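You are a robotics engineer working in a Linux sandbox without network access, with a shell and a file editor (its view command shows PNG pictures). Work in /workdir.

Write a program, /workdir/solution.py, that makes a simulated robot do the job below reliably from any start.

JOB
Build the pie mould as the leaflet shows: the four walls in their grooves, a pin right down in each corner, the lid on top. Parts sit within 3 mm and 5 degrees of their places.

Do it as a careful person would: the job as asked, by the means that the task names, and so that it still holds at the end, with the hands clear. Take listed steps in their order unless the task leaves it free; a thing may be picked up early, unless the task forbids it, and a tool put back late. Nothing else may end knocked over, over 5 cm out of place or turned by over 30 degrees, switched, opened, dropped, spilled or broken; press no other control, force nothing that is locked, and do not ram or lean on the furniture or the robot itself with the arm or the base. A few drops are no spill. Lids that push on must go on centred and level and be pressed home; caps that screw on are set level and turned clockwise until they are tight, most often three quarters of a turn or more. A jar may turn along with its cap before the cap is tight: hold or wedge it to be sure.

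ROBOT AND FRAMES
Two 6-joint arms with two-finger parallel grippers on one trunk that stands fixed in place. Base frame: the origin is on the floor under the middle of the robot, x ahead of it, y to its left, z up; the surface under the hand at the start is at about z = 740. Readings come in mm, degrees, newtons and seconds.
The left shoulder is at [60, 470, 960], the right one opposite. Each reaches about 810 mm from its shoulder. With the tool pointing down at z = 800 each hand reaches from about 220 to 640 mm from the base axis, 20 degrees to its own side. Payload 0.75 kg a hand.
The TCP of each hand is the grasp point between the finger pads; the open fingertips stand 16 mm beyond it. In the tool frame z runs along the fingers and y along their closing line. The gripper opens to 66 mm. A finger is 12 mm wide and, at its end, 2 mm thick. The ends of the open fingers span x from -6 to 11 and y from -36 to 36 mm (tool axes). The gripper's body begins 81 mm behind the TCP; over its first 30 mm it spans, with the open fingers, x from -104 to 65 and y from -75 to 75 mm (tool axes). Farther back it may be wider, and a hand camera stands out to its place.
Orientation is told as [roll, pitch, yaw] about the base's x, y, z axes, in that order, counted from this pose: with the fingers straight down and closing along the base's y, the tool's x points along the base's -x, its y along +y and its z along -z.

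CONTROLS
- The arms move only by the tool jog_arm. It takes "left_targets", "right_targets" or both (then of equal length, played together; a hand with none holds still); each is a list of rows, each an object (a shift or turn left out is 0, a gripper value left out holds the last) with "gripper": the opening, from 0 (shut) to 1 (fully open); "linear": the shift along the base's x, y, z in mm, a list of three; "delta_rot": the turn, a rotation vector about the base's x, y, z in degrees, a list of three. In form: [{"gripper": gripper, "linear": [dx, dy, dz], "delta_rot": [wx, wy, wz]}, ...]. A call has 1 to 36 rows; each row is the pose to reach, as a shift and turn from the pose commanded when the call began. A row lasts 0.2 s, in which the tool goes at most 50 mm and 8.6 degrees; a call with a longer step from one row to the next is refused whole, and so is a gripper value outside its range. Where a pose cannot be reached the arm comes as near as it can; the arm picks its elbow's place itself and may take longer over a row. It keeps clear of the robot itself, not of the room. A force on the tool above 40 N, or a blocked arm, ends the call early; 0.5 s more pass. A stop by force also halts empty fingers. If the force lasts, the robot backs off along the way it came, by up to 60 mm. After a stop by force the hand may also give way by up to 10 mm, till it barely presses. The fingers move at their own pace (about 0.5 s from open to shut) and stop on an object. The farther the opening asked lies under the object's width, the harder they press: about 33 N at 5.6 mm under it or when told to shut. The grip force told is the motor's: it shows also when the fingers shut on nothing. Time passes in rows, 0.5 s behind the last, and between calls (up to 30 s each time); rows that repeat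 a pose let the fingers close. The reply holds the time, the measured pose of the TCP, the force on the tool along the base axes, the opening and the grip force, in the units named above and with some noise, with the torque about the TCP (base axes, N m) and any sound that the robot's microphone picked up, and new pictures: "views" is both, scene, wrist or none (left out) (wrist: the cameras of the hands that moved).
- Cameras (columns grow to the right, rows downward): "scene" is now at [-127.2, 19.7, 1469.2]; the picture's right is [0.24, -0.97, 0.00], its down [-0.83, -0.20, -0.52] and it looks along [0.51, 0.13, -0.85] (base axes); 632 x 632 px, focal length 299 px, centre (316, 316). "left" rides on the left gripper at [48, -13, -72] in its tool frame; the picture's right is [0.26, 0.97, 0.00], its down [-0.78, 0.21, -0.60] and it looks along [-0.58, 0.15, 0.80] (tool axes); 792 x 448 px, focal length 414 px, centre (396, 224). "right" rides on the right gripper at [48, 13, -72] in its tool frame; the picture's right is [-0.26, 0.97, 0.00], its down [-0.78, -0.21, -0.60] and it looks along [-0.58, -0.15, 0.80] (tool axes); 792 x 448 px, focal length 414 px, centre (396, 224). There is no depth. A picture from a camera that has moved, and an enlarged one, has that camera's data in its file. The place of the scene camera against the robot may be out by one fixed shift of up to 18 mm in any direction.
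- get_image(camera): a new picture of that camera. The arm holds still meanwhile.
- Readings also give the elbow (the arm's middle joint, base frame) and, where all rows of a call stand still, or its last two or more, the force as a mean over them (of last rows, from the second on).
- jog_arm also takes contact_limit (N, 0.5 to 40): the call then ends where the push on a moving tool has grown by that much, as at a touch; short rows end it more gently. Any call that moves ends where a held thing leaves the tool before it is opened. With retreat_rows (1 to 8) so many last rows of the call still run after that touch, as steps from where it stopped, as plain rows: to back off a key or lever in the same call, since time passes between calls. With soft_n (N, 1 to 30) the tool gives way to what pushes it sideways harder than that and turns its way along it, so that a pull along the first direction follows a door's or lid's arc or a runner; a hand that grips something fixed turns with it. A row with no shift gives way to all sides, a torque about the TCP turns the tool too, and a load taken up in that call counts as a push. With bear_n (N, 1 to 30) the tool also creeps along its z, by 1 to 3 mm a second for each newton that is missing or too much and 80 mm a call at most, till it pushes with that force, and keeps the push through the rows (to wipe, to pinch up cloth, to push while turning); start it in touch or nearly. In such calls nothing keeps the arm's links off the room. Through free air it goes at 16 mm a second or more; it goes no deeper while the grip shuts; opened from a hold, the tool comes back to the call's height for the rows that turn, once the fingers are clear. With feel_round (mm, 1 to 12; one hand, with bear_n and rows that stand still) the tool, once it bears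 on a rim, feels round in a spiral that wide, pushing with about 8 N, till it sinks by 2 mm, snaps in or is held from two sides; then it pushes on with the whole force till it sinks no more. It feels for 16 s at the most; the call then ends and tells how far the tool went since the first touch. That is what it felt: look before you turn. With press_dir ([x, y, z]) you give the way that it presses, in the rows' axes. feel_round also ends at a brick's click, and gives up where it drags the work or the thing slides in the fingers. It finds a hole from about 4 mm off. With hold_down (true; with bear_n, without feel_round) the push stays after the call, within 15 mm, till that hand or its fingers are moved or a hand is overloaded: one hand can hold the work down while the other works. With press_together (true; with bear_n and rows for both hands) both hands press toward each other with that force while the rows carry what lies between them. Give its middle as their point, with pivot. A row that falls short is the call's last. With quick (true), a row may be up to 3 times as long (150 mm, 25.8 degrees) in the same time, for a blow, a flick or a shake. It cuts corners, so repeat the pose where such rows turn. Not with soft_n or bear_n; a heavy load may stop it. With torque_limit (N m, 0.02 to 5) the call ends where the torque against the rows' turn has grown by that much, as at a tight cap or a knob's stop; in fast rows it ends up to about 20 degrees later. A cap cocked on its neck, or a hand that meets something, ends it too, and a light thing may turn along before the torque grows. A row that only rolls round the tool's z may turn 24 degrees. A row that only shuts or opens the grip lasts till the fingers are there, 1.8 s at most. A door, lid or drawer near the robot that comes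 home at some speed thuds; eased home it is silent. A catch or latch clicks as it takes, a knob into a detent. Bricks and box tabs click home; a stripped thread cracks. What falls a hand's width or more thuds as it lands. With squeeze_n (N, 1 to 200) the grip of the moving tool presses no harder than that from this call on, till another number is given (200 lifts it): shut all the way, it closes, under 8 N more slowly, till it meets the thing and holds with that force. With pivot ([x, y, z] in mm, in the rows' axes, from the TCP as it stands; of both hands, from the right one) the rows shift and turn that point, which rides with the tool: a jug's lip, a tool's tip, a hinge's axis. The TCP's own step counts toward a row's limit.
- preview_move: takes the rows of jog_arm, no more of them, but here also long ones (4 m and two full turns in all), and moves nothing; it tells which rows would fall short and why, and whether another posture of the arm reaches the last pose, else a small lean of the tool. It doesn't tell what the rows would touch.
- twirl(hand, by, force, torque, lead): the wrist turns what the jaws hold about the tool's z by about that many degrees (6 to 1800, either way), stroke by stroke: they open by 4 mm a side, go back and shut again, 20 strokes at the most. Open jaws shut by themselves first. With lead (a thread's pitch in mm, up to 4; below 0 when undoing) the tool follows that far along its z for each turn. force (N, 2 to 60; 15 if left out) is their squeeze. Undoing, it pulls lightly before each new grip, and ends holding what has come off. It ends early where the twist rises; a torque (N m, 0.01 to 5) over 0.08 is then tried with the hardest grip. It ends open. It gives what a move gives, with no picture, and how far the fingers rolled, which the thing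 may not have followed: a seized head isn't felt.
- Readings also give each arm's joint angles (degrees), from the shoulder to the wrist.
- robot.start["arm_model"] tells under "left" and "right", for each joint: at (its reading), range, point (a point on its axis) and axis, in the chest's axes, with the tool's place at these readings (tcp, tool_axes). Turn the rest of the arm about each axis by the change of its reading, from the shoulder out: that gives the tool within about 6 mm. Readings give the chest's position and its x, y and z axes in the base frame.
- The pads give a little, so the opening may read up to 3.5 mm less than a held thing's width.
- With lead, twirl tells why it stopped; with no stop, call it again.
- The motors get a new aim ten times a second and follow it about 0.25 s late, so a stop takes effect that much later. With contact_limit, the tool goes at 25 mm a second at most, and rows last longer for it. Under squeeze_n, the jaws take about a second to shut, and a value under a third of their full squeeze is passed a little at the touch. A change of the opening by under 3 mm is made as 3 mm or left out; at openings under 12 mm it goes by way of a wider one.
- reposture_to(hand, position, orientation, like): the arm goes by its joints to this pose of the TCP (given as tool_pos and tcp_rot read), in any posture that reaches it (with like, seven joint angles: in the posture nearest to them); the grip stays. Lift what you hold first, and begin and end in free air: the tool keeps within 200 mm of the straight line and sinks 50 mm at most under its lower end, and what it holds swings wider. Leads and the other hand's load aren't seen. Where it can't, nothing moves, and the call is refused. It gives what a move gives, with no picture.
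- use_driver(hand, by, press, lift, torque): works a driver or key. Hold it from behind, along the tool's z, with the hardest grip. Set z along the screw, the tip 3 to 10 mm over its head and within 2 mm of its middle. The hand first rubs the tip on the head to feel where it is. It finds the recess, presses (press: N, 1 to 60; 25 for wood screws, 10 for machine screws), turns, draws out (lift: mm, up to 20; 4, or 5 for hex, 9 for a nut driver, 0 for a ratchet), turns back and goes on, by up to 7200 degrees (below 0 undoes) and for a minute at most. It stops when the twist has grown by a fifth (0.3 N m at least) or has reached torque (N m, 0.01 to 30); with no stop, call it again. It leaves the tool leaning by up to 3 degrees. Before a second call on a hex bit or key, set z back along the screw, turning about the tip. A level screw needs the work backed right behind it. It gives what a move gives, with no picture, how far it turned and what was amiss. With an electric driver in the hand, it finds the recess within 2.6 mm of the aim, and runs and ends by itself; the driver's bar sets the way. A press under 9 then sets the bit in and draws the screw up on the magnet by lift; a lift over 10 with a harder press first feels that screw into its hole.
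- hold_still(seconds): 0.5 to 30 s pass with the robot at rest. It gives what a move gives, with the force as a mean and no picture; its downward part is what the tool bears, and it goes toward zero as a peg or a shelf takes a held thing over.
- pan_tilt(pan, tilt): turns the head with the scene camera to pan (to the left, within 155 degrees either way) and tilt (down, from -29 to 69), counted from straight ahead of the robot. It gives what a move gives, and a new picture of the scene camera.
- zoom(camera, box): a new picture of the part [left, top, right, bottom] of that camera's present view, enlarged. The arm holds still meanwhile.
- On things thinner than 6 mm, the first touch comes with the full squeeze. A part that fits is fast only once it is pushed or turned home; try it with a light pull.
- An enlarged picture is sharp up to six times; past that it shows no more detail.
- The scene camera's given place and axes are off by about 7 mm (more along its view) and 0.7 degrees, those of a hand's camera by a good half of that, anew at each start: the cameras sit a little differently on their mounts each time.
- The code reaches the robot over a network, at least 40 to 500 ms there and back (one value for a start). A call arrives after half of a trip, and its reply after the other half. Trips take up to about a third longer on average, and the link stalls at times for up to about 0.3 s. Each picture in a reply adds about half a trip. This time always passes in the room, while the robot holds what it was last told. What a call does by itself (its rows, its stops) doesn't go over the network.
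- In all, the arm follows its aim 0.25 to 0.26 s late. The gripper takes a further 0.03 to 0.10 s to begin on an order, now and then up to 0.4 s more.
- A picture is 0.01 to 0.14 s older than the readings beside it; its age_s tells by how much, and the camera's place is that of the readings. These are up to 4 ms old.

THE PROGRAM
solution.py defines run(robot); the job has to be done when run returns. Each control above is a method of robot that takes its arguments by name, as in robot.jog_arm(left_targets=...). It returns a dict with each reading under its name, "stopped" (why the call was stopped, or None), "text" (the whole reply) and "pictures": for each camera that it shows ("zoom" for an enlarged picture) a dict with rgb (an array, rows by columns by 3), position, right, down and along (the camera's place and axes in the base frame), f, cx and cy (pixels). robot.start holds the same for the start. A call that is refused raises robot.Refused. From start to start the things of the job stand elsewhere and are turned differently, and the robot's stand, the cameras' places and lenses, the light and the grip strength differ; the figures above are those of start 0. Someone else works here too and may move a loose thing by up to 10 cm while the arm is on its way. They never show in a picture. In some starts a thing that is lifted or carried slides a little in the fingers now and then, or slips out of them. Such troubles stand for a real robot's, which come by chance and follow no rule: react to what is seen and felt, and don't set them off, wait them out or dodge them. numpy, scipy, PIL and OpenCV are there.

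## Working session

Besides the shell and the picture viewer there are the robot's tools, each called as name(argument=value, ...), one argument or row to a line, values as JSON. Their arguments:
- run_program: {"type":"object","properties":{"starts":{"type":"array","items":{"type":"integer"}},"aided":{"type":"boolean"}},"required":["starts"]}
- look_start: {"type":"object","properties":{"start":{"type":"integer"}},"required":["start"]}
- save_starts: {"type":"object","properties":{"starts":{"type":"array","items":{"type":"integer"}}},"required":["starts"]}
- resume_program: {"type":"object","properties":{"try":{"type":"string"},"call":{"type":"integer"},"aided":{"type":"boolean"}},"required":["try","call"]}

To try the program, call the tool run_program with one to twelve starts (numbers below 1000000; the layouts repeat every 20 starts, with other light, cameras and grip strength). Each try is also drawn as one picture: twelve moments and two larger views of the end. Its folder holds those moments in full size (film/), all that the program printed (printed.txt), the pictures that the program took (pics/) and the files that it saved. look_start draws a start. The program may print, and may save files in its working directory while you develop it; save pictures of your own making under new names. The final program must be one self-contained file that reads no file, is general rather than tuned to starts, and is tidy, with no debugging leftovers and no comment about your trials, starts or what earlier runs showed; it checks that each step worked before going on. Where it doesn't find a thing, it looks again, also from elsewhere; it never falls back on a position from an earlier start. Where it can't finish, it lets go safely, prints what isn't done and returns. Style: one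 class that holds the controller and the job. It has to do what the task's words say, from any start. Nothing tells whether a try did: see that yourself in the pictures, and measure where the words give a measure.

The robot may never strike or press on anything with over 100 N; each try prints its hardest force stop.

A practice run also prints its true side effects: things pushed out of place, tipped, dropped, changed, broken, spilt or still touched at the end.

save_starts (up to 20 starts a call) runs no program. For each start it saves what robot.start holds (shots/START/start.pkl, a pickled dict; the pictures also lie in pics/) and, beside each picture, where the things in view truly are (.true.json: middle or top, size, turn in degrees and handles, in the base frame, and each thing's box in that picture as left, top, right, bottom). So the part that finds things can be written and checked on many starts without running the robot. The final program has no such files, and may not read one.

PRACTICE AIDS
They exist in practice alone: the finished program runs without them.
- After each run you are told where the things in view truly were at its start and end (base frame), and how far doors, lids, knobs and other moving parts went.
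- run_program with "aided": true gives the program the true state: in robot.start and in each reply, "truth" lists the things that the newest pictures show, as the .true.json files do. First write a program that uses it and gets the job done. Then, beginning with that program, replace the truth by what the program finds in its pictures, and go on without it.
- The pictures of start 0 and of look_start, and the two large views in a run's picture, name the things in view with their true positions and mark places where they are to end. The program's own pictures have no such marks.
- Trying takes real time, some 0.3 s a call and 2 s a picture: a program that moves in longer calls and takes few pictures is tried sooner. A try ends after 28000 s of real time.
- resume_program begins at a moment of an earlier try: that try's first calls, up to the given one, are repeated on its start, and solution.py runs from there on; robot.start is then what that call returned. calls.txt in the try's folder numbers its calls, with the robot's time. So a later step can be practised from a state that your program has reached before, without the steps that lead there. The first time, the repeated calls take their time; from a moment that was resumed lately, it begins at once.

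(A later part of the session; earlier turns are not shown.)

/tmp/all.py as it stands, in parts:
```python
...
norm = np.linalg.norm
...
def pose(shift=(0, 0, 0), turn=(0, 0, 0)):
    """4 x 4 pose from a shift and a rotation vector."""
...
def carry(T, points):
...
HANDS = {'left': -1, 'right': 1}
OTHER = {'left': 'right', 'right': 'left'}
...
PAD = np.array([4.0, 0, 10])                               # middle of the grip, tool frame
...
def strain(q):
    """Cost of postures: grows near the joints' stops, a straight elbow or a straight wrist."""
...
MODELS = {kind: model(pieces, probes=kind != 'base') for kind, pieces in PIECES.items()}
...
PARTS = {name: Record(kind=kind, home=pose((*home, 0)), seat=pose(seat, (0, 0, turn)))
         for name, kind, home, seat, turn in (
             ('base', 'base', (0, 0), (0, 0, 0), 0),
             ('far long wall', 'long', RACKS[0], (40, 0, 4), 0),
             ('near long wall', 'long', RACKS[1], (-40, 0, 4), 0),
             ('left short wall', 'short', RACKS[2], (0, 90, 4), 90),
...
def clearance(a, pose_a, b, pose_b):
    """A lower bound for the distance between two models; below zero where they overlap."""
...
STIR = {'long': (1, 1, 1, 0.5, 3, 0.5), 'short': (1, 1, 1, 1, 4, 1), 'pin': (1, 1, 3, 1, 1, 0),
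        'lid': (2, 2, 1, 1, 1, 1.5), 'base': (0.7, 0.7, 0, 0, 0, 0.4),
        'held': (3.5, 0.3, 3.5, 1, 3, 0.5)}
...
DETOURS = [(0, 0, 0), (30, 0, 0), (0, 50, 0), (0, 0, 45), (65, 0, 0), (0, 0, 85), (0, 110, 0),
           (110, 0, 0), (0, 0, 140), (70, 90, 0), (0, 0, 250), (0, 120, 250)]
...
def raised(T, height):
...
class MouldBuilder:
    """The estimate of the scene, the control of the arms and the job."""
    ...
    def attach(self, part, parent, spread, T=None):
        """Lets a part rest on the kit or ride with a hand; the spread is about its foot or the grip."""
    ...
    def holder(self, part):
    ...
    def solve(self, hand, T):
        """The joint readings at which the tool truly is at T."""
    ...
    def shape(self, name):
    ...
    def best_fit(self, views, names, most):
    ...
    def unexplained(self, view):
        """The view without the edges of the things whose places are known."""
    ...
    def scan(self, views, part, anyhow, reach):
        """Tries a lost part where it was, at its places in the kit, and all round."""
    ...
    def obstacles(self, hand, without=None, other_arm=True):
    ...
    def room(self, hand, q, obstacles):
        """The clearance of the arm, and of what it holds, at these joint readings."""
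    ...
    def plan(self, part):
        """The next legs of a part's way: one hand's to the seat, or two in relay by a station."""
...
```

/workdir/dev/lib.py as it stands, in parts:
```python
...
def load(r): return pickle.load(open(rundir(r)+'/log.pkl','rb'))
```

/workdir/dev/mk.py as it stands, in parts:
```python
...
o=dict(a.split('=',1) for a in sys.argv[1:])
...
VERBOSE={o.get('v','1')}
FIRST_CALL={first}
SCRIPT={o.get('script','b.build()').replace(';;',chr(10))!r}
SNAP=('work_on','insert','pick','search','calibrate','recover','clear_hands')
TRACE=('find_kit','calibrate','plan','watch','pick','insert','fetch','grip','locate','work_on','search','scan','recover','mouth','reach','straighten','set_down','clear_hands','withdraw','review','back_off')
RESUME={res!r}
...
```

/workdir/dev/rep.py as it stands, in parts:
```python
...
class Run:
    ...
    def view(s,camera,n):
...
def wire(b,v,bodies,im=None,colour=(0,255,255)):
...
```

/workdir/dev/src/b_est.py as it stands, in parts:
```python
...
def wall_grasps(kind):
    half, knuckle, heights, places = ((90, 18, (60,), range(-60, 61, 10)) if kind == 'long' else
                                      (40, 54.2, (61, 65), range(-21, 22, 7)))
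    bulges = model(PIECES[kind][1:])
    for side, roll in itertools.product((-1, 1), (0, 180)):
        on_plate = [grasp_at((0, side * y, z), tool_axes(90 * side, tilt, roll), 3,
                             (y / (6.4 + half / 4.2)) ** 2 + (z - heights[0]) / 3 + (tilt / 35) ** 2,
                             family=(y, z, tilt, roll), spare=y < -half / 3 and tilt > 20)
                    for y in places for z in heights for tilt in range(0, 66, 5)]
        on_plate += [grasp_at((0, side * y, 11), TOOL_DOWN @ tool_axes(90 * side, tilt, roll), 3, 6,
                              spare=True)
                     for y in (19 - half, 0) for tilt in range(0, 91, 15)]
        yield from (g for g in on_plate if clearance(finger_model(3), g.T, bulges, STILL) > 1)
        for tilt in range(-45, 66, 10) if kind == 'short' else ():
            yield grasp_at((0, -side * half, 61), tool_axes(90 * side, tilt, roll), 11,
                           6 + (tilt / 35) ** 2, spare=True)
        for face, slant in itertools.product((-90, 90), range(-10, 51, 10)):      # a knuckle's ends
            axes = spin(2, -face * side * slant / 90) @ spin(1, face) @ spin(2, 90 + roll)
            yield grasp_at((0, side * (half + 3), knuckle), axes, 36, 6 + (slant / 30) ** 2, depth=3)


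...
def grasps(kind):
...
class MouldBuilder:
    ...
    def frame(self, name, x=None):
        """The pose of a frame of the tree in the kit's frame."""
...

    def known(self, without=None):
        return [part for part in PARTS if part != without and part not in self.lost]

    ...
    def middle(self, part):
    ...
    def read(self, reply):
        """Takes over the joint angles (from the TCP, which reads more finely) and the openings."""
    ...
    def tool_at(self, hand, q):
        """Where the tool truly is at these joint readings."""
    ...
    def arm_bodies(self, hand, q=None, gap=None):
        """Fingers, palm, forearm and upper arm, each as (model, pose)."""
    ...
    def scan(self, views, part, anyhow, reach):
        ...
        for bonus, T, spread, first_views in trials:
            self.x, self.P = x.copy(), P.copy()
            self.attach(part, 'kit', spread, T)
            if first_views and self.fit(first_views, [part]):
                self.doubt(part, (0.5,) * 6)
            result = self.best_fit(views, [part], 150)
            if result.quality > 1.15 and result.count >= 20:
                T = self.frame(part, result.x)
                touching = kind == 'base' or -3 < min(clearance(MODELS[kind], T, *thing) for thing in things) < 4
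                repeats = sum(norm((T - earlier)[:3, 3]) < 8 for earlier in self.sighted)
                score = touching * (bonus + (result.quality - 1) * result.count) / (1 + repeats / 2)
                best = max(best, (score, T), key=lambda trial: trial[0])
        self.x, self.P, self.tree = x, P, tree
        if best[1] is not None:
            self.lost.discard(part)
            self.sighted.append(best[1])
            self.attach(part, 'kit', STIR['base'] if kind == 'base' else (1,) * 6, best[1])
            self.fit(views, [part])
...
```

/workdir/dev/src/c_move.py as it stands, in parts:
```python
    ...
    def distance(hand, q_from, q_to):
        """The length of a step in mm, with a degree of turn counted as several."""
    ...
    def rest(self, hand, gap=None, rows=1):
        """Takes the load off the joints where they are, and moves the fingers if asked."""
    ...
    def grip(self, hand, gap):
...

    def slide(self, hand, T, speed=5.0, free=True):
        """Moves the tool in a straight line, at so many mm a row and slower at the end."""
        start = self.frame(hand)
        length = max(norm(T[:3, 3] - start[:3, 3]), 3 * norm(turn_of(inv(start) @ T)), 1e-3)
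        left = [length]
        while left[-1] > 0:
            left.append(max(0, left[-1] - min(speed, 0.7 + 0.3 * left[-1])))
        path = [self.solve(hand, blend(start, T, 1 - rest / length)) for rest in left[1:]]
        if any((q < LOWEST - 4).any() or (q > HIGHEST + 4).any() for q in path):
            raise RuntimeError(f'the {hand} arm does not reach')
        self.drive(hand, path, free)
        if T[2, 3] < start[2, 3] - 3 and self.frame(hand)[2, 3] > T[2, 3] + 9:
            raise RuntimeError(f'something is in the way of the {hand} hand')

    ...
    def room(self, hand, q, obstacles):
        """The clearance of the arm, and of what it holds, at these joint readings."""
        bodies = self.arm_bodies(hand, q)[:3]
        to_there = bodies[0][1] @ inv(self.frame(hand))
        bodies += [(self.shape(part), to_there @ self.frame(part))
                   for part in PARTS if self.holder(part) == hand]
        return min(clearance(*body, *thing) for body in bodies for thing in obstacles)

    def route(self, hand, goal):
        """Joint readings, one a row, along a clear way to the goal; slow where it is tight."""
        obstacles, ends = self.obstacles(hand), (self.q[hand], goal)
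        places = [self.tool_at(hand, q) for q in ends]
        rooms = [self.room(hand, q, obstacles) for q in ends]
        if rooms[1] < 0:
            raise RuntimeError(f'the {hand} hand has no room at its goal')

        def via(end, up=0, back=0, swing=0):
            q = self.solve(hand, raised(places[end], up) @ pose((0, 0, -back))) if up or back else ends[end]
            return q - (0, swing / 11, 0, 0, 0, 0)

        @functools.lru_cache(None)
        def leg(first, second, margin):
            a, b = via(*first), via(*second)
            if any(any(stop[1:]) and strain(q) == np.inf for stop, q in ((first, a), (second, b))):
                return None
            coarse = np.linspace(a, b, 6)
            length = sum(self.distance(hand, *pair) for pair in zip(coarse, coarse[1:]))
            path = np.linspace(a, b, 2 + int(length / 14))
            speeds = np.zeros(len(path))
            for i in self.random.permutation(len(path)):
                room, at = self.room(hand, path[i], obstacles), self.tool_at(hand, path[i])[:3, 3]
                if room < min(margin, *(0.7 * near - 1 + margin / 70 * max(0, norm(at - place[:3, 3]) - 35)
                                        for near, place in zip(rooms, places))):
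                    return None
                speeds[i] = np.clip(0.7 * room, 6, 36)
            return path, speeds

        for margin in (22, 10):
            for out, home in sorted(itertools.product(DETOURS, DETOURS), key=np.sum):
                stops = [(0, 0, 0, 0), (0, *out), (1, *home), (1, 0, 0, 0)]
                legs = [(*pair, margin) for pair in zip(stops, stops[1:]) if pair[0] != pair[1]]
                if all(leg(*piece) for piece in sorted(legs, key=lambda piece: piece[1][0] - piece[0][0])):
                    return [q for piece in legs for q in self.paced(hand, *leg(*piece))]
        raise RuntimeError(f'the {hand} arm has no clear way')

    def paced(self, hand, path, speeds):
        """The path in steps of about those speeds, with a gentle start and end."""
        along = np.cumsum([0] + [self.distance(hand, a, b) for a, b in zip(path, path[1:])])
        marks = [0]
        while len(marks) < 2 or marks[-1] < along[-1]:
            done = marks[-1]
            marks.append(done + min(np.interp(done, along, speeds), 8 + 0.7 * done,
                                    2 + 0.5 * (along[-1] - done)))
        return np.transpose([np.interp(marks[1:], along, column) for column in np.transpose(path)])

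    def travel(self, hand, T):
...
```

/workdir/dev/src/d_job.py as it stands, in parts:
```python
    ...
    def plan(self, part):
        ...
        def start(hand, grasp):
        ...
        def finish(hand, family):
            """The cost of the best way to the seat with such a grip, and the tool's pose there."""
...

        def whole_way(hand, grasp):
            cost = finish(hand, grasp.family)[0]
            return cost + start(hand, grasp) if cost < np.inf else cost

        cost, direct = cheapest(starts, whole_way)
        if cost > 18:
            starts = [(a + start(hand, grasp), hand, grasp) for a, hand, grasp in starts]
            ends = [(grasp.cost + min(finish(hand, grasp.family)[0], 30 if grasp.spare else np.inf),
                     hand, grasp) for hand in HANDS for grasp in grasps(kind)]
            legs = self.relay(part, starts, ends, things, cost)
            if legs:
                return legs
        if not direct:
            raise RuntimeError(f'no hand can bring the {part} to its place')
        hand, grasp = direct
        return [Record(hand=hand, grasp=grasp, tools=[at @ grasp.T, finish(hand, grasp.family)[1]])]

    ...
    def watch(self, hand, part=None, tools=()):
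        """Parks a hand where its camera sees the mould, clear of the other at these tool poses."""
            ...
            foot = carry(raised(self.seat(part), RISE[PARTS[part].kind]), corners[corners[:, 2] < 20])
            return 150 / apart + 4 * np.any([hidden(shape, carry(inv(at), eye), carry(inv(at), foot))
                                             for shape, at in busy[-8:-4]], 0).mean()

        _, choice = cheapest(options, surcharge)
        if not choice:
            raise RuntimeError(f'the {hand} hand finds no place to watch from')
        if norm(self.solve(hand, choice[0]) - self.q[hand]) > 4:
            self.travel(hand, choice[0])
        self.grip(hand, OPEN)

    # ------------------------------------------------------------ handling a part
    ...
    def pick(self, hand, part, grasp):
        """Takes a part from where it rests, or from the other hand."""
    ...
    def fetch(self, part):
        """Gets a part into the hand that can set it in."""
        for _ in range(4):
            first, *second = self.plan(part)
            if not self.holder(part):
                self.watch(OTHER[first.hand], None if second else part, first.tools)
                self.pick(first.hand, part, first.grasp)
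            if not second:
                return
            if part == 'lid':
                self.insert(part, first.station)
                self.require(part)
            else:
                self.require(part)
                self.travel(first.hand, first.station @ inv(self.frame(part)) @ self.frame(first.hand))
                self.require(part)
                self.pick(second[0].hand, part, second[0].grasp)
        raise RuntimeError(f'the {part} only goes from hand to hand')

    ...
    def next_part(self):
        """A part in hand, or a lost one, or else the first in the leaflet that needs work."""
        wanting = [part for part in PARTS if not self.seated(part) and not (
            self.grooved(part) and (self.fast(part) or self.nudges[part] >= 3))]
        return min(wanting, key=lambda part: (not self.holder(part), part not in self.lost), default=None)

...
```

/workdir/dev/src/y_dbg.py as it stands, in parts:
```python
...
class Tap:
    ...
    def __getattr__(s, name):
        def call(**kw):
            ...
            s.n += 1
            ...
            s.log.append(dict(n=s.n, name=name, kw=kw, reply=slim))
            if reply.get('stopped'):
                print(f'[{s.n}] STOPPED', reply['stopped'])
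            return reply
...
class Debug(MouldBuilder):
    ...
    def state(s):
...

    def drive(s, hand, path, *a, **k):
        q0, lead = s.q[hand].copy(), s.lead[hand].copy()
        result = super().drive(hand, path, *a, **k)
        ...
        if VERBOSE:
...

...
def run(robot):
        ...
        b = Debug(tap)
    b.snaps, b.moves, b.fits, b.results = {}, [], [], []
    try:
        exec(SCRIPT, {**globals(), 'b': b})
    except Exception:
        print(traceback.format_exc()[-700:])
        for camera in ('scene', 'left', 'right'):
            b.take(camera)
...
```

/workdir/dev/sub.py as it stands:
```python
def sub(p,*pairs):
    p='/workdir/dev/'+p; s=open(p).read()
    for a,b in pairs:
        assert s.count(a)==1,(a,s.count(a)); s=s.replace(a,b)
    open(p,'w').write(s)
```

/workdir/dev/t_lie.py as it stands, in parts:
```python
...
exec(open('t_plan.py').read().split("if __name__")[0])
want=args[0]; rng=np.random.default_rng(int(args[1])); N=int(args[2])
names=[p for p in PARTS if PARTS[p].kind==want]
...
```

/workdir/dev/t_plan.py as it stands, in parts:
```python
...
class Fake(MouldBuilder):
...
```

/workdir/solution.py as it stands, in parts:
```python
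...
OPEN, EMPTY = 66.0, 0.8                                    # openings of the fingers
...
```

```bash
cd /workdir/dev; python3 - <<'EOF'
from sub import sub
sub('src/b_est.py',("spare=y < -half / 3 and tilt > 20)","spare=y < -half / 3 and tilt >= 40)"))
sub('src/d_job.py',
("""            ends = [(grasp.cost + min(finish(hand, grasp.family)[0], 30 if grasp.spare else np.inf),
                     hand, grasp) for hand in HANDS for grasp in grasps(kind)]
""","""            onward = {hand: 25 + min(finish(OTHER[hand], grasp.family)[0] for grasp in grasps(kind))
                      for hand in HANDS}
            ends = [(grasp.cost + min(finish(hand, grasp.family)[0], onward[hand] if grasp.spare else np.inf),
                     hand, grasp) for hand in HANDS for grasp in grasps(kind)]
"""))
s=open('t_lie.py').read()
s=s.replace("want=args[0]","""class Fake(Fake):
    def route(s,hand,goal):
        try: return super().route(hand,goal)
        except RuntimeError:
            print('route fail',hand,s.q[hand],goal,s.frame(hand)[:3,3],s.tool_at(hand,goal)[:3,3],'other',s.q[OTHER[hand]],s.frame(OTHER[hand])[:3,3])
            ob=s.obstacles(hand)
            print([round(s.room(hand,q,ob)) for q in np.linspace(s.q[hand],goal,20)])
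            print([round(s.room(hand,q,s.arm_bodies(OTHER[hand]))) for q in np.linspace(s.q[hand],goal,20)])
            raise
want=args[0]""")
open('t_lie.py','w').write(s)
EOF
export OMP_NUM_THREADS=1
(timeout 560 python3 t_lie.py short 1 16 > /tmp/p1.txt 2>&1 & timeout 560 python3 t_lie.py long 1 12 > /tmp/p2.txt 2>&1; wait); cat /tmp/p1.txt | cut -c1-260; echo; grep -v 'OK$' /tmp/p2.txt
```

```text
7 [-95.4  41.5] up -129 4s L s-44,z54 t90v+ w36 e116 lean90 > R s7,z61 t30^- w3 | R s7,z61 t30^- w3 e41 | OK
11 [-92.   87.9] up 155 4s L s-44,z54 t90v+ w36 e92 lean90 > R s7,z61 t15^- w3 | R s7,z61 t15^- w3 e53 | OK
16 [-41.5 161.1] up 106 4s L s-44,z54 t90v+ w36 e54 lean90 > R s7,z61 t15^- w3 | R s7,z61 t15^- w3 e59 | OK
16 [ 11.4 209.3] up 172 4s L s-44,z54 t90v+ w36 e82 lean90 > R s7,z61 t15^- w3 | R s7,z61 t15^- w3 e59 | OK
12 [ 14.9 257. ] up -75 5s L s-42,z54 t90v- w36 e51 lean90 > R s14,z65 t40v- w3 | R s14,z65 t40v- w3 e59 > L s-14,z65 t35^+ w3 | L s-14,z65 t35^+ w3 e59 | OK
8 [-105.6   15.3] up 8 5s L s44,z54 t90v- w36 e120 lean90 > R s0,z61 t5^+ w3 | R s0,z61 t5^+ w3 e52 | OK
1 [122.5 136. ] up 168 7s L s-44,z54 t90v+ w36 e40 lean90 > R s14,z65 t40v- w3 | R s14,z65 t40v- w3 e59 > L s-14,z65 t35^+ w3 | L s-14,z65 t35^+ w3 e59 | OK
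17 [-36.  293.4] up -162 6s L s-43,z54 t90v- w36 e86 lean90 > R s14,z65 t40v- w3 | R s14,z65 t40v- w3 e59 > L s-14,z65 t35^+ w3 | L s-14,z65 t35^+ w3 e59 | OK
7 [-136.7  120.7] up 172 5s L s44,z54 t90v- w36 e112 lean90 > R s-7,z61 t30^+ w3 | R s-7,z61 t30^+ w3 e41 | OK
7 [-103.8  112. ] up 13 5s L s44,z54 t90v- w36 e110 lean90 > R s-7,z61 t30^+ w3 | R s-7,z61 t30^+ w3 e41 | OK
8 [-97.   91.2] up 144 6s L s44,z54 t90v- w36 e108 lean90 > R s-7,z61 t15^+ w3 | R s-7,z61 t15^+ w3 e63 | OK
1 [-48.3 283.7] up -72 6s L s44,z54 t90v- w36 e88 lean90 > R s-14,z65 t40v+ w3 | R s-14,z65 t40v+ w3 e102 > L s14,z65 t35^- w3 | L s14,z65 t35^- w3 e87 | OK
0 [-88.7  87.6] up 152 5s L s-44,z54 t90v+ w36 e118 lean90 > R s0,z61 t20^- w3 | R s0,z61 t20^- w3 e44 | OK
17 [-35.5 171.5] up 130 3s L s-44,z54 t90v+ w36 e47 lean90 > R s14,z65 t40v- w3 | FAIL RuntimeError('no hand can bring the right short wall to its place') fetch:1320 plan:1181
6 [93.8 29. ] up 75 1s FAIL RuntimeError('no hand can bring the right short wall to its place') fetch:1320 plan:1181
1 [-133.6  139.3] up 92 5s L s44,z54 t90v- w36 e112 lean90 > R s-7,z61 t10^+ w3 | R s-7,z61 t10^+ w3 e46 | OK

route fail right [  93.9   41.9  102.4  -78.7   98.  -124.9] [ 29.5  45.2  44.4  19.4  85.4 -76.2] [-281.7 -116.   148. ] [  15.4 -160.8  191.1] other [ 61.8  27.6  72.1   5.   71.5 150.6] [-220.   -24.3  199.2]
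[38, 16, 14, 14, -3, -4, -4, -17, -27, -29, -33, -23, -11, 10, 15, 18, 28, 50, 46, 40]
[42, 43, 36, 24, 21, 13, 19, -6, -27, -29, -33, -23, -5, 10, 15, 18, 28, 52, 46, 46]
11 [-111.6   14.9] up 3 10s R s-92,z18 t90v- w36 e57 lean90 > L s0,z60 t10^- w3 (7s) | L s0,z60 t10^- w3 e47 | FAIL RuntimeError('the right arm has no clear way') insert:1362 watch:1269 travel:1059 route:1043
route fail right [ 31.4  63.1  41.2  25.6  56.7 123.1] [  95.    41.5  103.4 -110.9   75.9   57.5] [120.5 -47.1  43.8] [-263.3   64.3  148. ] other [ 31.3  32.3  67.4  19.8  75.4 -77.9] [ 15.1 161.  191.5]
[27, -4, -37, -71, -94, -93, -93, -94, -94, -93, -93, -94, -93, -83, -52, -16, 10, 36, 43, 43]
[53, 68, 61, 50, 41, 65, 64, 62, 60, 57, 55, 52, 50, 43, 47, 56, 76, 97, 66, 62]
1 [124.7  57.3] up 168 9s R s94,z18 t90v- w36 e41 lean90 > L s20,z60 t25^- w3 (6s) | FAIL RuntimeError('the right arm has no clear way') fetch:1331 travel:1059 route:1043
17 [ 36.2 202.6] up -27 3s FAIL RuntimeError('no hand can bring the far long wall to its place') fetch:1320 plan:1181
route fail left [ 93.6  42.7 100.4 -79.   98.1  53.9] [ 28.6  43.5  47.5  19.5  84.4 -77.5] [-280.3   98.1  148. ] [ 15.1 161.  191.5] other [ 61.8  27.6  72.1   5.   71.5 150.6] [-220.    14.3  199.2]
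[38, 16, 5, -4, -9, -12, -23, -18, -32, -27, -33, -17, 2, 17, 22, 32, 47, 50, 43, 45]
[42, 44, 31, 24, 12, 10, 5, -13, -29, -27, -33, -17, 2, 17, 40, 41, 48, 71, 43, 46]
16 [-162.6   37.5] up 139 11s L s92,z18 t90v+ w36 e51 lean90 > R s0,z60 t10^+ w3 (8s) | R s-0,z60 t10^+ w3 e43 | FAIL RuntimeError('the left arm has no clear way') insert:1362 watch:1269 travel:1059 route:1043
route fail left [ -14.8    7.5  143.4   34.3   37.  -126.7] [ 35.5  39.4 108.5  86.1  92.4 -58. ] [-105.5  384.5   48.1] [-155.9    7.4  148. ] other [ 49.8  30.1  64.5   6.6  77.8 -41.1] [ -26.8 -132.4  216.6]
[7, 6, -1, -1, -3, -2, -1, -3, -1, 1, 2, 4, -3, -7, -5, -3, -2, 1, 5, 12]
[222, 214, 208, 194, 178, 158, 139, 122, 111, 100, 89, 79, 69, 59, 40, 37, 23, 9, 5, 12]
8 [-111.7  289.3] up -173 8s L s-94,z18 t90v+ w36 e108 lean90 > R s10,z60 t30^- w3 (7s) | FAIL RuntimeError('the left arm has no clear way') fetch:1331 travel:1059 route:1043
```

```bash
cd /workdir/dev; python3 - <<'EOF'
from sub import sub
s=open('src/c_move.py').read()
a=s.index("    def route(self"); b=s.index("    def paced(self")
new='''    def route(self, hand, goal):
        """Joint readings, one a row, along a clear way to the goal; slow where it is tight."""
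        obstacles, ends = self.obstacles(hand), (tuple(self.q[hand]), tuple(goal))
        places = [self.tool_at(hand, q) for q in ends]
        rooms = [self.room(hand, q, obstacles) for q in ends]
        if rooms[1] < 0:
            raise RuntimeError(f'the {hand} hand has no room at its goal')

        @functools.lru_cache(None)
        def leg(a, b, margin):
            if any(q not in ends and strain(q) == np.inf for q in (a, b)):
                return None
            coarse = np.linspace(a, b, 6)
            length = sum(self.distance(hand, *pair) for pair in zip(coarse, coarse[1:]))
            path = np.linspace(a, b, 2 + int(length / 14))
            speeds = np.zeros(len(path))
            for i in self.random.permutation(len(path)):
                room, at = self.room(hand, path[i], obstacles), self.tool_at(hand, path[i])
                allowed = [0.7 * near - 1 + margin / 70 * max(0, norm((at - end)[:3, 3]) - 35)
                           for near, end in zip(rooms, places)]
                if room < min(margin, *allowed):
                    return None
                speeds[i] = np.clip(0.7 * room, 6, 36)
            return path, speeds

        def ways():
            """Set detours from either end first, then two trees of random steps that grow together."""
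            outs, homes = [[tuple((self.solve(hand, raised(T, up) @ pose((0, 0, -back))) if up or back
                                   else np.array(q)) - (0, swing / 11, 0, 0, 0, 0))
                            for up, back, swing in DETOURS] for q, T in zip(ends, places)]
            for margin in (22, 10):
                for i, k in sorted(np.ndindex(len(outs), len(homes)),
                                   key=lambda pair: np.sum(DETOURS[pair[0]] + DETOURS[pair[1]])):
                    yield (ends[0], outs[i], homes[k], ends[1]), margin
            trees = [[(end, q) for q in stops if leg(end, q, 10)] for end, stops in zip(ends, (outs, homes))]
            for i in range(800 * all(trees)):
                mine, theirs = trees[i % 2], trees[1 - i % 2]
                branch = mine[self.random.integers(len(mine))]
                step = np.subtract(theirs[0][0], branch[-1]) * (self.random.random(6) < 0.3)
                q = tuple(branch[-1] + step + self.random.normal(0, (10, 8, 10, 20, 15, 30)))
                if leg(branch[-1], q, 10):
                    mine.append((*branch, q))
                    other = min(theirs, key=lambda other: norm(np.subtract(other[-1], q)))
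                    yield (mine[-1] + other[::-1])[::1 - i % 2 * 2], 10

        for stops, margin in ways():
            legs = [(a, b, margin) for a, b in zip(stops, stops[1:]) if a != b]
            if all(leg(*piece) for piece in legs[::-1][:1] + legs):
                return [q for piece in legs for q in self.paced(hand, *leg(*piece))]
        raise RuntimeError(f'the {hand} arm has no clear way')

'''
open('src/c_move.py','w').write(s[:a]+new+s[b:])
sub('src/d_job.py',
("""            onward = {hand: 25 + min(finish(OTHER[hand], grasp.family)[0] for grasp in grasps(kind))
                      for hand in HANDS}
""","""            onward = {hand: 25 + min(30, *(finish(OTHER[hand], family)[0] for family in families))
                      for hand in HANDS}
"""))
EOF
export OMP_NUM_THREADS=1
(timeout 560 python3 t_lie.py short 1 16 > /tmp/p1.txt 2>&1 & timeout 560 python3 t_lie.py long 1 16 > /tmp/p2.txt 2>&1; wait); grep -v 'OK$' /tmp/p1.txt | cut -c1-360; echo; cut -c1-200 /tmp/p2.txt
```

```text
17 [-35.5 171.5] up 130 4s L s-44,z54 t90v+ w36 e47 lean90 > R s14,z65 t40v- w3 | R s14,z65 t40v- w3 e59 > L s-21,z11 t90v+ w3 | L s-21,z11 t90v+ w3 e97 > R s14,z65 t40v- w3 | R s14,z65 t40v- w3 e75 > L s-21,z11 t90v+ w3 | FAIL RuntimeError('the right short wall only goes from hand to hand') fetch:1348
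6 [93.8 29. ] up 75 1s FAIL RuntimeError('no hand can bring the right short wall to its place') fetch:1334 plan:1195

7 [-173.1  118.3] up -129 10s L s92,z18 t90v+ w36 e105 lean90 > R s-20,z60 t35^+ w3 (8s) | R s-20,z60 t35^+ w3 e44 | OK
11 [-111.6   14.9] up 3 14s R s-92,z18 t90v- w36 e57 lean90 > L s0,z60 t10^- w3 (7s) | L s0,z60 t10^- w3 e47 | OK
12 [-213.6  129.8] up 137 10s L s94,z18 t90v- w36 e75 lean90 > R s0,z60 t30^+ w3 (8s) | R s0,z60 t30^+ w3 e48 | OK
0 [-104.8   51.9] up -180 11s R s94,z18 t90v- w36 e44 lean90 > L s0,z60 t0v- w3 (9s) | L s0,z60 t0v- w3 e56 | OK
8 [ 65.  183.7] up -143 11s L s92,z18 t90v+ w36 e74 lean90 > R s-10,z60 t30^+ w3 (7s) | R s-10,z60 t30^+ w3 e43 | OK
3 [-98.5  96.1] up 8 11s L s-92,z18 t90v- w36 e81 lean90 > R s40,z60 t40v- w3 | R s40,z60 t40v- w3 e57 > L s-10,z60 t35^+ w3 | L s-10,z60 t35^+ w3 e46 | OK
1 [124.7  57.3] up 168 12s R s94,z18 t90v- w36 e41 lean90 > L s20,z60 t25^- w3 (6s) | L s20,z60 t25^- w3 e44 | OK
17 [ 36.2 202.6] up -27 4s FAIL RuntimeError('no hand can bring the far long wall to its place') fetch:1334 plan:1195
10 [-7.1 41.6] up 82 8s L s94,z18 t90v- w36 e52 lean90 > R s-10,z60 t20^+ w3 (5s) | R s-10,z60 t20^+ w3 e42 | OK
16 [-162.6   37.5] up 139 11s L s92,z18 t90v+ w36 e51 lean90 > R s0,z60 t10^+ w3 (8s) | R s-0,z60 t10^+ w3 e43 | OK
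8 [-111.7  289.3] up -173 9s L s-94,z18 t90v+ w36 e108 lean90 > R s10,z60 t30^- w3 (7s) | R s10,z60 t30^- w3 e43 | OK
9 [-152.4   60.5] up 173 7s R s94,z18 t90v- w36 e38 lean90 > L s-10,z60 t40v+ w3 (6s) | L s-10,z60 t40v+ w3 e37 | OK
8 [-113.9  234.1] up 2 8s L s-94,z18 t90v+ w36 e102 lean90 > R s10,z60 t30^- w3 (6s) | R s10,z60 t30^- w3 e43 | OK
16 [-109.1   71.5] up -172 9s L s-93,z18 t90v- w36 e87 lean90 > R s0,z60 t15^- w3 (8s) | R s-0,z60 t15^- w3 e51 | OK
6 [-167.5   76.5] up -65 7s L s-92,z18 t90v- w36 e112 lean90 > R s30,z60 t45^- w3 (6s) | R s30,z60 t45^- w3 e41 | OK
8 [-143.   113.2] up 23 10s R s-94,z18 t90v+ w36 e40 lean90 > L s0,z60 t0v- w3 (8s) | L s0,z60 t0v- w3 e58 | OK
```

```bash
cd /workdir/dev; export OMP_NUM_THREADS=1
(timeout 560 python3 t_lie.py pin 1 20 > /tmp/p1.txt 2>&1 & timeout 560 python3 t_lie.py lid 1 12 > /tmp/p2.txt 2>&1; wait); cut -c1-260 /tmp/p1.txt; echo; cut -c1-200 /tmp/p2.txt
```

```text
7 [-136.5  -59.9] up -162 3s L s0,z74 t50v- w13 e92 | OK
1 [-76.2 -89.4] up 145 3s L s0,z74 t50^- w13 e68 | OK
16 [-111.2 -114.2] up 175 3s L s-1,z76 t50^+ w13 e44 | OK
1 [ -52.9 -104.4] up 100 12s R s1,z74 t85v- w13 e98 > L s1,z44 t100v- w4 | L s1,z44 t100v- w4 e103 > R s0,z74 t10^+ w13 | R s0,z74 t10^+ w13 e52 | OK
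11 [ 28.3 177.5] up -136 2s L s-1,z75 t70v+ w13 e53 | OK
7 [ -10.4 -126.1] up -170 8s R s1,z45 t85^- w4 e45 > L s0,z74 t15v+ w13 (6s) | L s0,z74 t15v+ w13 e51 | OK
16 [-152.8 -347.3] up -147 2s R s0,z74 t40^- w13 e49 | OK
12 [ -17.  -122.1] up 170 3s R s0,z76 t50^- w13 e63 | OK
9 [-116.8 -112.4] up -122 2s R s-1,z75 t65^+ w13 e55 | OK
3 [-81. -24.] up 23 3s FAIL RuntimeError('no hand can bring the far left pin to its place') fetch:1334 plan:1195
11 [-131.7 -212.2] up -111 6s R s0,z45 t85^- w4 e101 > L s0,z74 t45^- w13 | L s-0,z74 t45^- w13 e45 | OK
11 [118.1  84. ] up 26 10s L s2,z74 t90v- w13 e53 > R s-3,z44 t100v+ w4 | R s-3,z44 t100v+ w4 e103 > L s0,z74 t15^- w13 | L s-0,z74 t15^- w13 e50 | OK
16 [ -31.4 -139.5] up 135 2s R s0,z76 t40^- w13 e49 | OK
0 [-208.  -255.3] up 113 4s R s0,z74 t40^- w13 e63 | OK
11 [ -49.9 -127.1] up -13 1s R s-1,z75 t70v+ w13 e53 | OK
7 [-222.3 -228.1] up 140 3s R s0,z74 t40^- w13 e70 | OK
route fail left [  40.7   45.9   96.   104.5   91.4 -142.7] [ 87.6  49.4  87.8 -98.6  95.7 137. ] [-213.3   81.7  172.7] [-233.5   70.   172.7] other [ 92.8  26.6 107.3 -91.2  74.3 -47. ] [-279.6   54.   206.9]
[39, 16, 29, 27, 16, 30, 23, 16, 2, -8, -8, -4, 10, 5, 1, -14, -17, -26, -23, -25]
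[39, 16, 29, 27, 16, 41, 46, 45, 41, 34, 26, 18, 11, 5, 1, -14, -17, -26, -23, -25]
10 [-224.4 -221.8] up 34 9s R s1,z75 t80^- w13 e104 > L s1,z44 t100v- w4 (6s) | L s1,z44 t100v- w4 e88 > R s0,z74 t10^+ w13 | FAIL RuntimeError('the left hand has no room at its goal') fetch:1345 travel:1073 route:1014
16 [-140.9 -126.6] up 35 8s R s1,z45 t85^- w4 e92 > L s0,z74 t15v+ w13 | L s0,z74 t15v+ w13 e51 | OK
12 [-153.1   11.2] up 155 2s R s0,z74 t40^- w13 e43 | OK
11 [-200.2 -185. ] up 122 3s R s0,z74 t45^- w13 e50 | OK

7 [-107.2 -103.2] up 0 3s L s0,z33 t5v+ w27 e63 | OK
8 [ -57.2 -277.5] up 0 2s R s0,z33 t25^- w27 e44 | OK
17 [  -4.4 -213. ] up 0 4s R s0,z33 t35v- w27 e39 > L s0,z33 t25^+ w27 | L s0,z33 t25^+ w27 e49 | OK
3 [ -89.6 -108.2] up 0 1s L s0,z33 t15v- w27 e50 | OK
11 [ -46.  -197.3] up 0 2s R s0,z33 t30v+ w27 e43 | OK
12 [ -60.4 -236.9] up 0 1s R s0,z33 t30^- w27 e48 | OK
9 [  39.6 -165.8] up 0 1s R s0,z33 t50^- w27 e37 | OK
7 [  76.  -174.7] up 0 2s R s0,z33 t50v+ w27 e42 | OK
6 [ -12.  -224.7] up 0 1s L s0,z33 t40v+ w27 e43 | OK
3 [-95.8 -79.3] up 0 2s L s0,z33 t15v- w27 e55 | OK
1 [ -68.2 -212.8] up 0 2s R s0,z33 t10v- w27 e46 | OK
7 [ -26.  -215.7] up 0 2s L s0,z33 t25v- w27 e41 | OK
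```

```bash
cd /workdir/dev; python3 - <<'EOF'
from sub import sub
sub('src/d_job.py',
("""            if not self.holder(part):
                self.watch(OTHER[first.hand], None if second else part, first.tools)
                self.pick(first.hand, part, first.grasp)
""","""            self.watch(OTHER[first.hand], None if second else part, first.tools)
            if not self.holder(part):
                self.pick(first.hand, part, first.grasp)
"""))
EOF
cat > t_scan.py <<'EOF'
from rep import *
def convert(R,state):
    d=pickle.load(open('/workdir/shots/0/start.pkl','rb')); b=MouldBuilder(Record(start=d)); b.lenses=R.L['lenses']
    idx_new=np.concatenate([np.arange(b.block[n].start,b.block[n].stop) for n in state['tree']])
    idx_old=np.concatenate([np.arange(state['block'][n].start,state['block'][n].stop) for n in state['tree']])
    b.x[idx_new]=state['x'][idx_old]; b.P[np.ix_(idx_new,idx_new)]=state['P'][np.ix_(idx_old,idx_old)]
    b.tree.update(state['tree']); b.q=state['q']; b.gap=state['gap']; return b
if __name__=='__main__':
  for r,i in (('013_start3',67),('013_start6',173)):
    R=Run(r); F=R.L['fits']
    for k in range(i-6,i+3): print(k,F[k]['views'],F[k]['names'][0],F[k]['good'])
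    print(F[i]['state'].keys())
EOF
OMP_NUM_THREADS=1 python3 t_scan.py; ls ../runs | tail -30
```

```text
61 [('scene', 114)] kit True
62 [('right', 115)] kit True
63 [('left', 116)] kit True
64 [('scene', 114), ('right', 115), ('left', 116)] left short wall True
65 [('scene', 132)] kit True
66 [('left', 133)] kit True
67 [('scene', 132), ('left', 133)] left short wall True
009_start9
010_start4
010_start9
011_start4
012_start0
012_start1
012_start10
012_start11
012_start12
012_start16
012_start17
012_start2
012_start3
012_start6
012_start8
012_start9
013_start21
013_start22
013_start25
013_start29
013_start3
013_start30
013_start31
013_start32
013_start34
013_start36
013_start37
013_start6
014_start6
015_start34Traceback (most recent call last):
  File "/workdir/dev/t_scan.py", line 11, in <module>
    for k in range(i-6,i+3): print(k,F[k]['views'],F[k]['names'][0],F[k]['good'])
                                     ~^^^
IndexError: list index out of range
```

```bash
cd /workdir/dev; cat > t_dbg.py <<'EOF'
from t_scan import *
for r,i in (('013_start3',67),('013_start6',173)):
    R=Run(r); F=R.L['fits']; f=F[i]; print(f['views'],f['names'])
    part=f['names'][0]
    for anyhow,reach in ((False,150),(True,75)):
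        b=convert(R,f['state']); views=[R.view(*v) for v in f['views']]
        print('last',b.frame(part)[:3,3])
        b.lost.add(part); t=time.time()
        b.scan(views,part,anyhow,reach)
        T=b.frame(part); print(anyhow,part in b.lost,T[:3,3],T[:3,2],f'{time.time()-t:.0f}s')
        ims=[wire(b,v,[(b.shape(part),T)]) for v in views]
        h=max(im.shape[0] for im in ims)
        cv2.imwrite(f'/tmp/s_{r}_{anyhow}.png',np.hstack([np.pad(im,((0,h-im.shape[0]),(0,0),(0,0))) for im in ims])[...,::-1])
        if part not in b.lost:
            try:
                b.tries[part]=2; L=b.plan(part); print([(l.hand,l.grasp.width,carry(l.grasp.T,PAD)) for l in L])
            except RuntimeError as e: print(e)
EOF
OMP_NUM_THREADS=1 python3 t_dbg.py
```

```text
[('scene', 132), ('left', 133)] ['left short wall']
last [-15.93 143.11   5.5 ]
False False [-14.41 144.94   7.61] [ 0.72 -0.68  0.1 ] 8s
[('left', 36, array([-3. , 43. , 54.2])), ('right', 3, array([  0., -14.,  65.]))]
last [-15.93 143.11   5.5 ]
True False [-14.41 144.93   7.6 ] [ 0.72 -0.68  0.1 ] 64s
[('left', 36, array([-3. , 43. , 54.2])), ('right', 3, array([  0., -14.,  65.]))]
[('scene', 358), ('right', 359)] ['far right pin']
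last [-112.61 -187.27    0.3 ]
False True [-112.61 -187.27    0.3 ] [-0.1  -0.99  0.09] 5s
last [-112.61 -187.27    0.3 ]
True True [-112.61 -187.27    0.3 ] [-0.1  -0.99  0.09] 14s
```

View /tmp/s_013_start3_False.png

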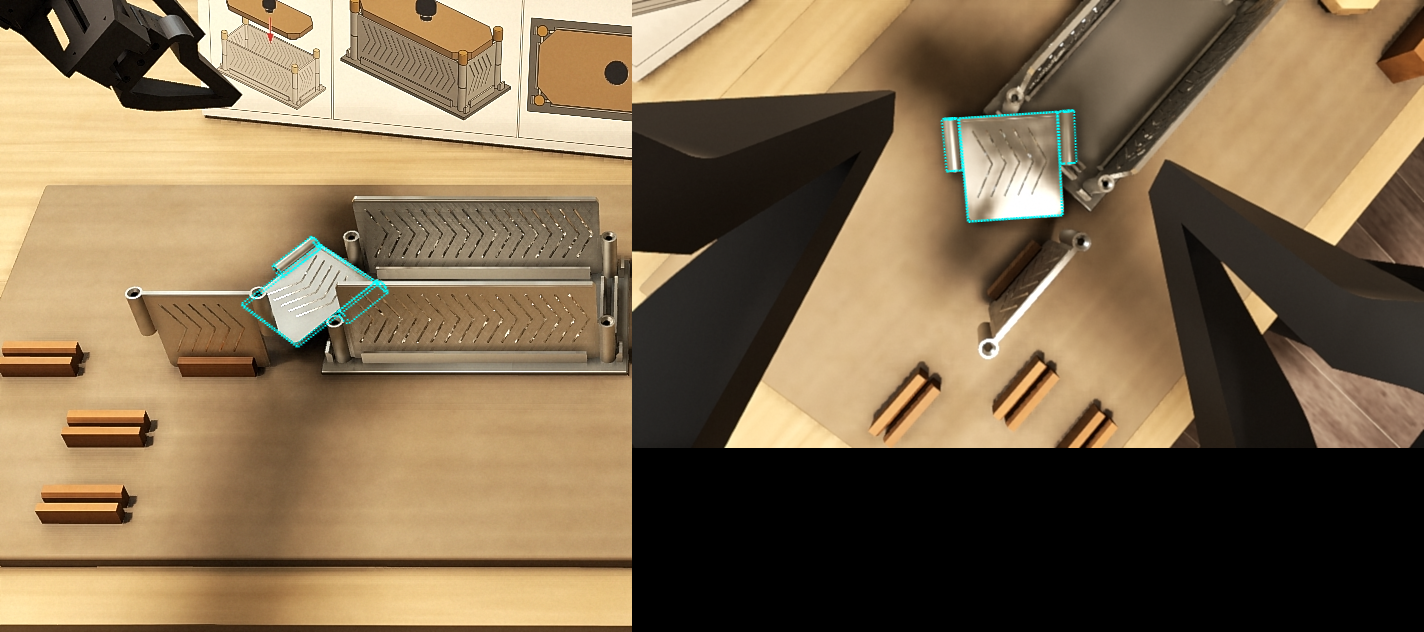

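View /tmp/s_013_start6_False.png

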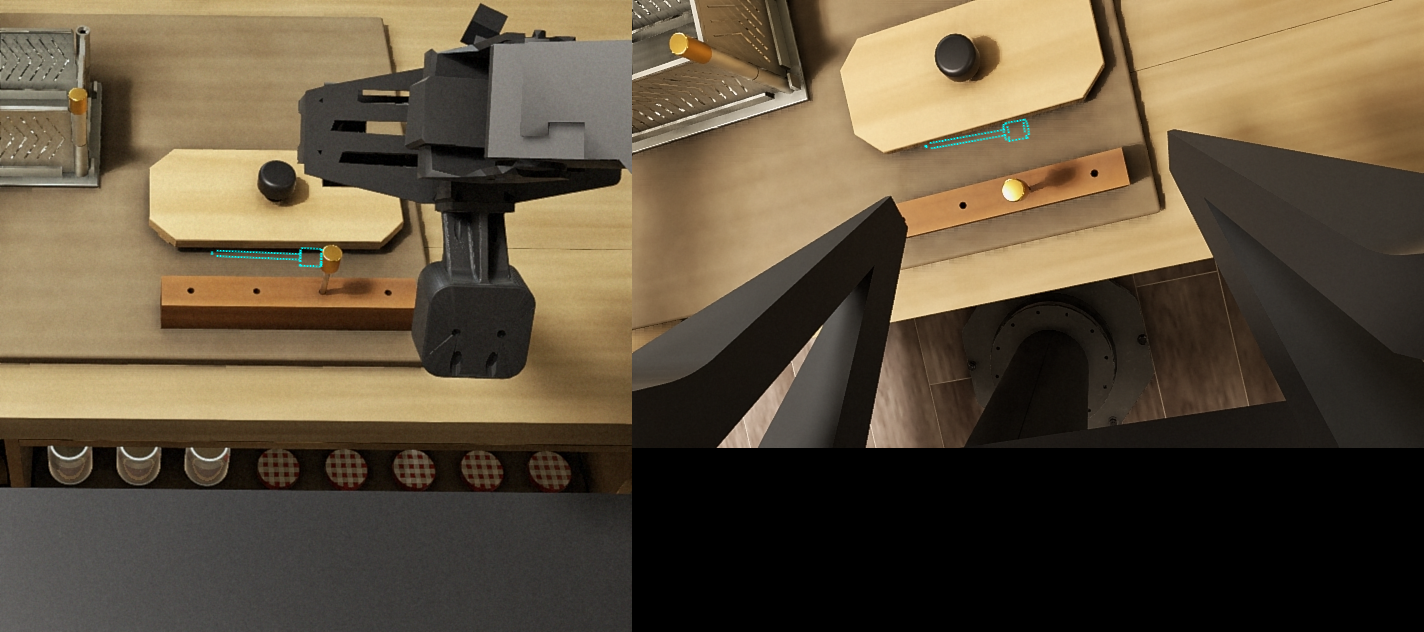

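```bash
cd /workdir/dev; cat > t_dbg.py <<'EOF'
from t_scan import *
r,i='013_start6',173
R=Run(r); F=R.L['fits']; f=F[i]; part=f['names'][0]
b=convert(R,f['state']); views=[R.view(*v) for v in f['views']]
for p in PARTS: print(p,b.frame(p)[:3,3])
b.lost.add(part); views=[b.unexplained(v) for v in views]
b.attach(part,'kit',np.add(STIR['pin'],1),PARTS[part].home)
r=b.best_fit(views,[part],150); T=b.frame(part,r.x); print(r.quality,r.count,T[:3,3],T[:3,2])
things = b.obstacles('left', part, other_arm=False)
print([round(clearance(MODELS['pin'], T, *thing),1) for thing in things])
EOF
OMP_NUM_THREADS=1 python3 t_dbg.py
```

```text
base [0. 0. 0.]
far long wall [40.13  0.15  4.01]
near long wall [-40.15   0.1    4.02]
left short wall [ 0.5  90.28  4.07]
right short wall [ -0.2  -89.37   3.86]
far left pin [40.46 90.19 11.46]
near right pin [-41.59 -90.11  11.45]
near left pin [-39.53  89.03  11.66]
far right pin [-112.61 -187.27    0.3 ]
lid [ -70.17 -235.23   -0.15]
1.4557005990110319 57 [-165.99 -260.25   -0.39] [-0.01  0.    1.  ]
[np.float64(11.9), np.float64(-10.9), np.float64(116.5), np.float64(164.9), np.float64(136.0), np.float64(308.4), np.float64(128.0), np.float64(347.7), np.float64(162.5), np.float64(319.7), np.float64(48.1), np.float64(533.1), np.float64(316.9)]
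```

```bash
cd /workdir/dev; python3 - <<'EOF'
from sub import sub
sub('src/b_est.py',
("""                touching = kind == 'base' or -3 < min(clearance(MODELS[kind], T, *thing) for thing in things) < 4
""","""                gap = 0 if kind == 'base' else min(clearance(MODELS[kind], T, *thing) for thing in things)
                touching = gap < 4 and (bonus > 0 or gap > -3)
"""),
("""    def known(self, without=None):""","""    def load(self, hand):
        return [part for part in PARTS if self.holder(part) == hand]

    def known(self, without=None):"""))
sub('src/c_move.py',
("""        bodies += [(self.shape(part), to_there @ self.frame(part))
                   for part in PARTS if self.holder(part) == hand]
""","""        bodies += [(self.shape(part), to_there @ self.frame(part)) for part in self.load(hand)]
"""),
("""    def slide(self, hand""","""    def clear_view(self, hand):
        if not self.load(hand):
            self.grip(hand, OPEN)

    def slide(self, hand"""))
sub('src/d_job.py',
("""            self.travel(hand, choice[0])
        self.grip(hand, OPEN)
""","""            self.travel(hand, choice[0])
        self.clear_view(hand)
"""),
("""                self.travel(hand, choice[0])
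                self.grip(hand, OPEN)
""","""                self.travel(hand, choice[0])
                self.clear_view(hand)
"""),
("""A part in hand, or a lost one, or else""","""A lost part, or one in hand, or else"""),
("(not self.holder(part), part not in self.lost)","(part not in self.lost, not self.holder(part))"))
sub('src/y_dbg.py',
("""            if reply.get('stopped'):
""","""            if s.clock > LIMIT and not getattr(s, 'over', 0):
                s.over = 1
                raise TimeoutError('harness limit')
            if reply.get('stopped'):
"""),
("""    def drive(s, hand, path, *a, **k):
""","""    def travel(s, hand, T):
        import sys
        for part in s.load(hand):
            if part in s.drops and sys._getframe(1).f_code.co_name == 'insert':
                path = s.route(hand, s.solve(hand, T))
                k = max(1, int(s.drops.pop(part) * len(path)))
                s.drive(hand, path[:k])
                s.rest(hand, s.gap[hand] + 14, rows=3)
                s.rest(hand, 0, rows=5)
                raise RuntimeError(f'INJECTED drop of the {part} at {s.middle(part)}')
        return super().travel(hand, T)

    def drive(s, hand, path, *a, **k):
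"""),
("""    b.snaps, b.moves, b.fits, b.results = {}, [], [], []
""","""    b.snaps, b.moves, b.fits, b.results = {}, [], [], []
    if not RESUME:
        rng = np.random.default_rng(int(1000 * np.abs(robot.start['left_tool_pos']).sum()))
        names = list(PARTS)
        b.drops = {names[rng.integers(lo, hi)]: rng.uniform(0.1, 0.9) for lo, hi, p in DROPS if rng.random() < p}
"""))
sub('mk.py',("FIRST_CALL={first}\n","FIRST_CALL={first}\nLIMIT={o.get('limit','2000')}\nDROPS={o.get('drops','()')}\n"))
EOF
python3 mk.py "drops=((1,5,1),(5,9,0.8),(9,10,0.35))" limit=1900 && cd .. && python3 -c "
import ast;ast.parse(open('solution.py').read())" && cd dev && OMP_NUM_THREADS=1 python3 t_plan.py 0 | cut -c1-200; df -h /workdir | tail -1; du -sh ../runs
```

```text
The mould is built.
0 (410, 130) rows 1448 time 19 
   far long wall: L s0,z60 t0v- w3 e73 | near long wall: L s0,z60 t5^+ w3 e96 | left short wall: L s0,z61 t0v+ w3 e99 | right short wall: L s0,z61 t0v+ w3 e56 | far left pin: L s0,z74 t0v+ w13 e60 | n
/dev/vda        252G  4.0G   78G   5% /
2.6G	../runs
```

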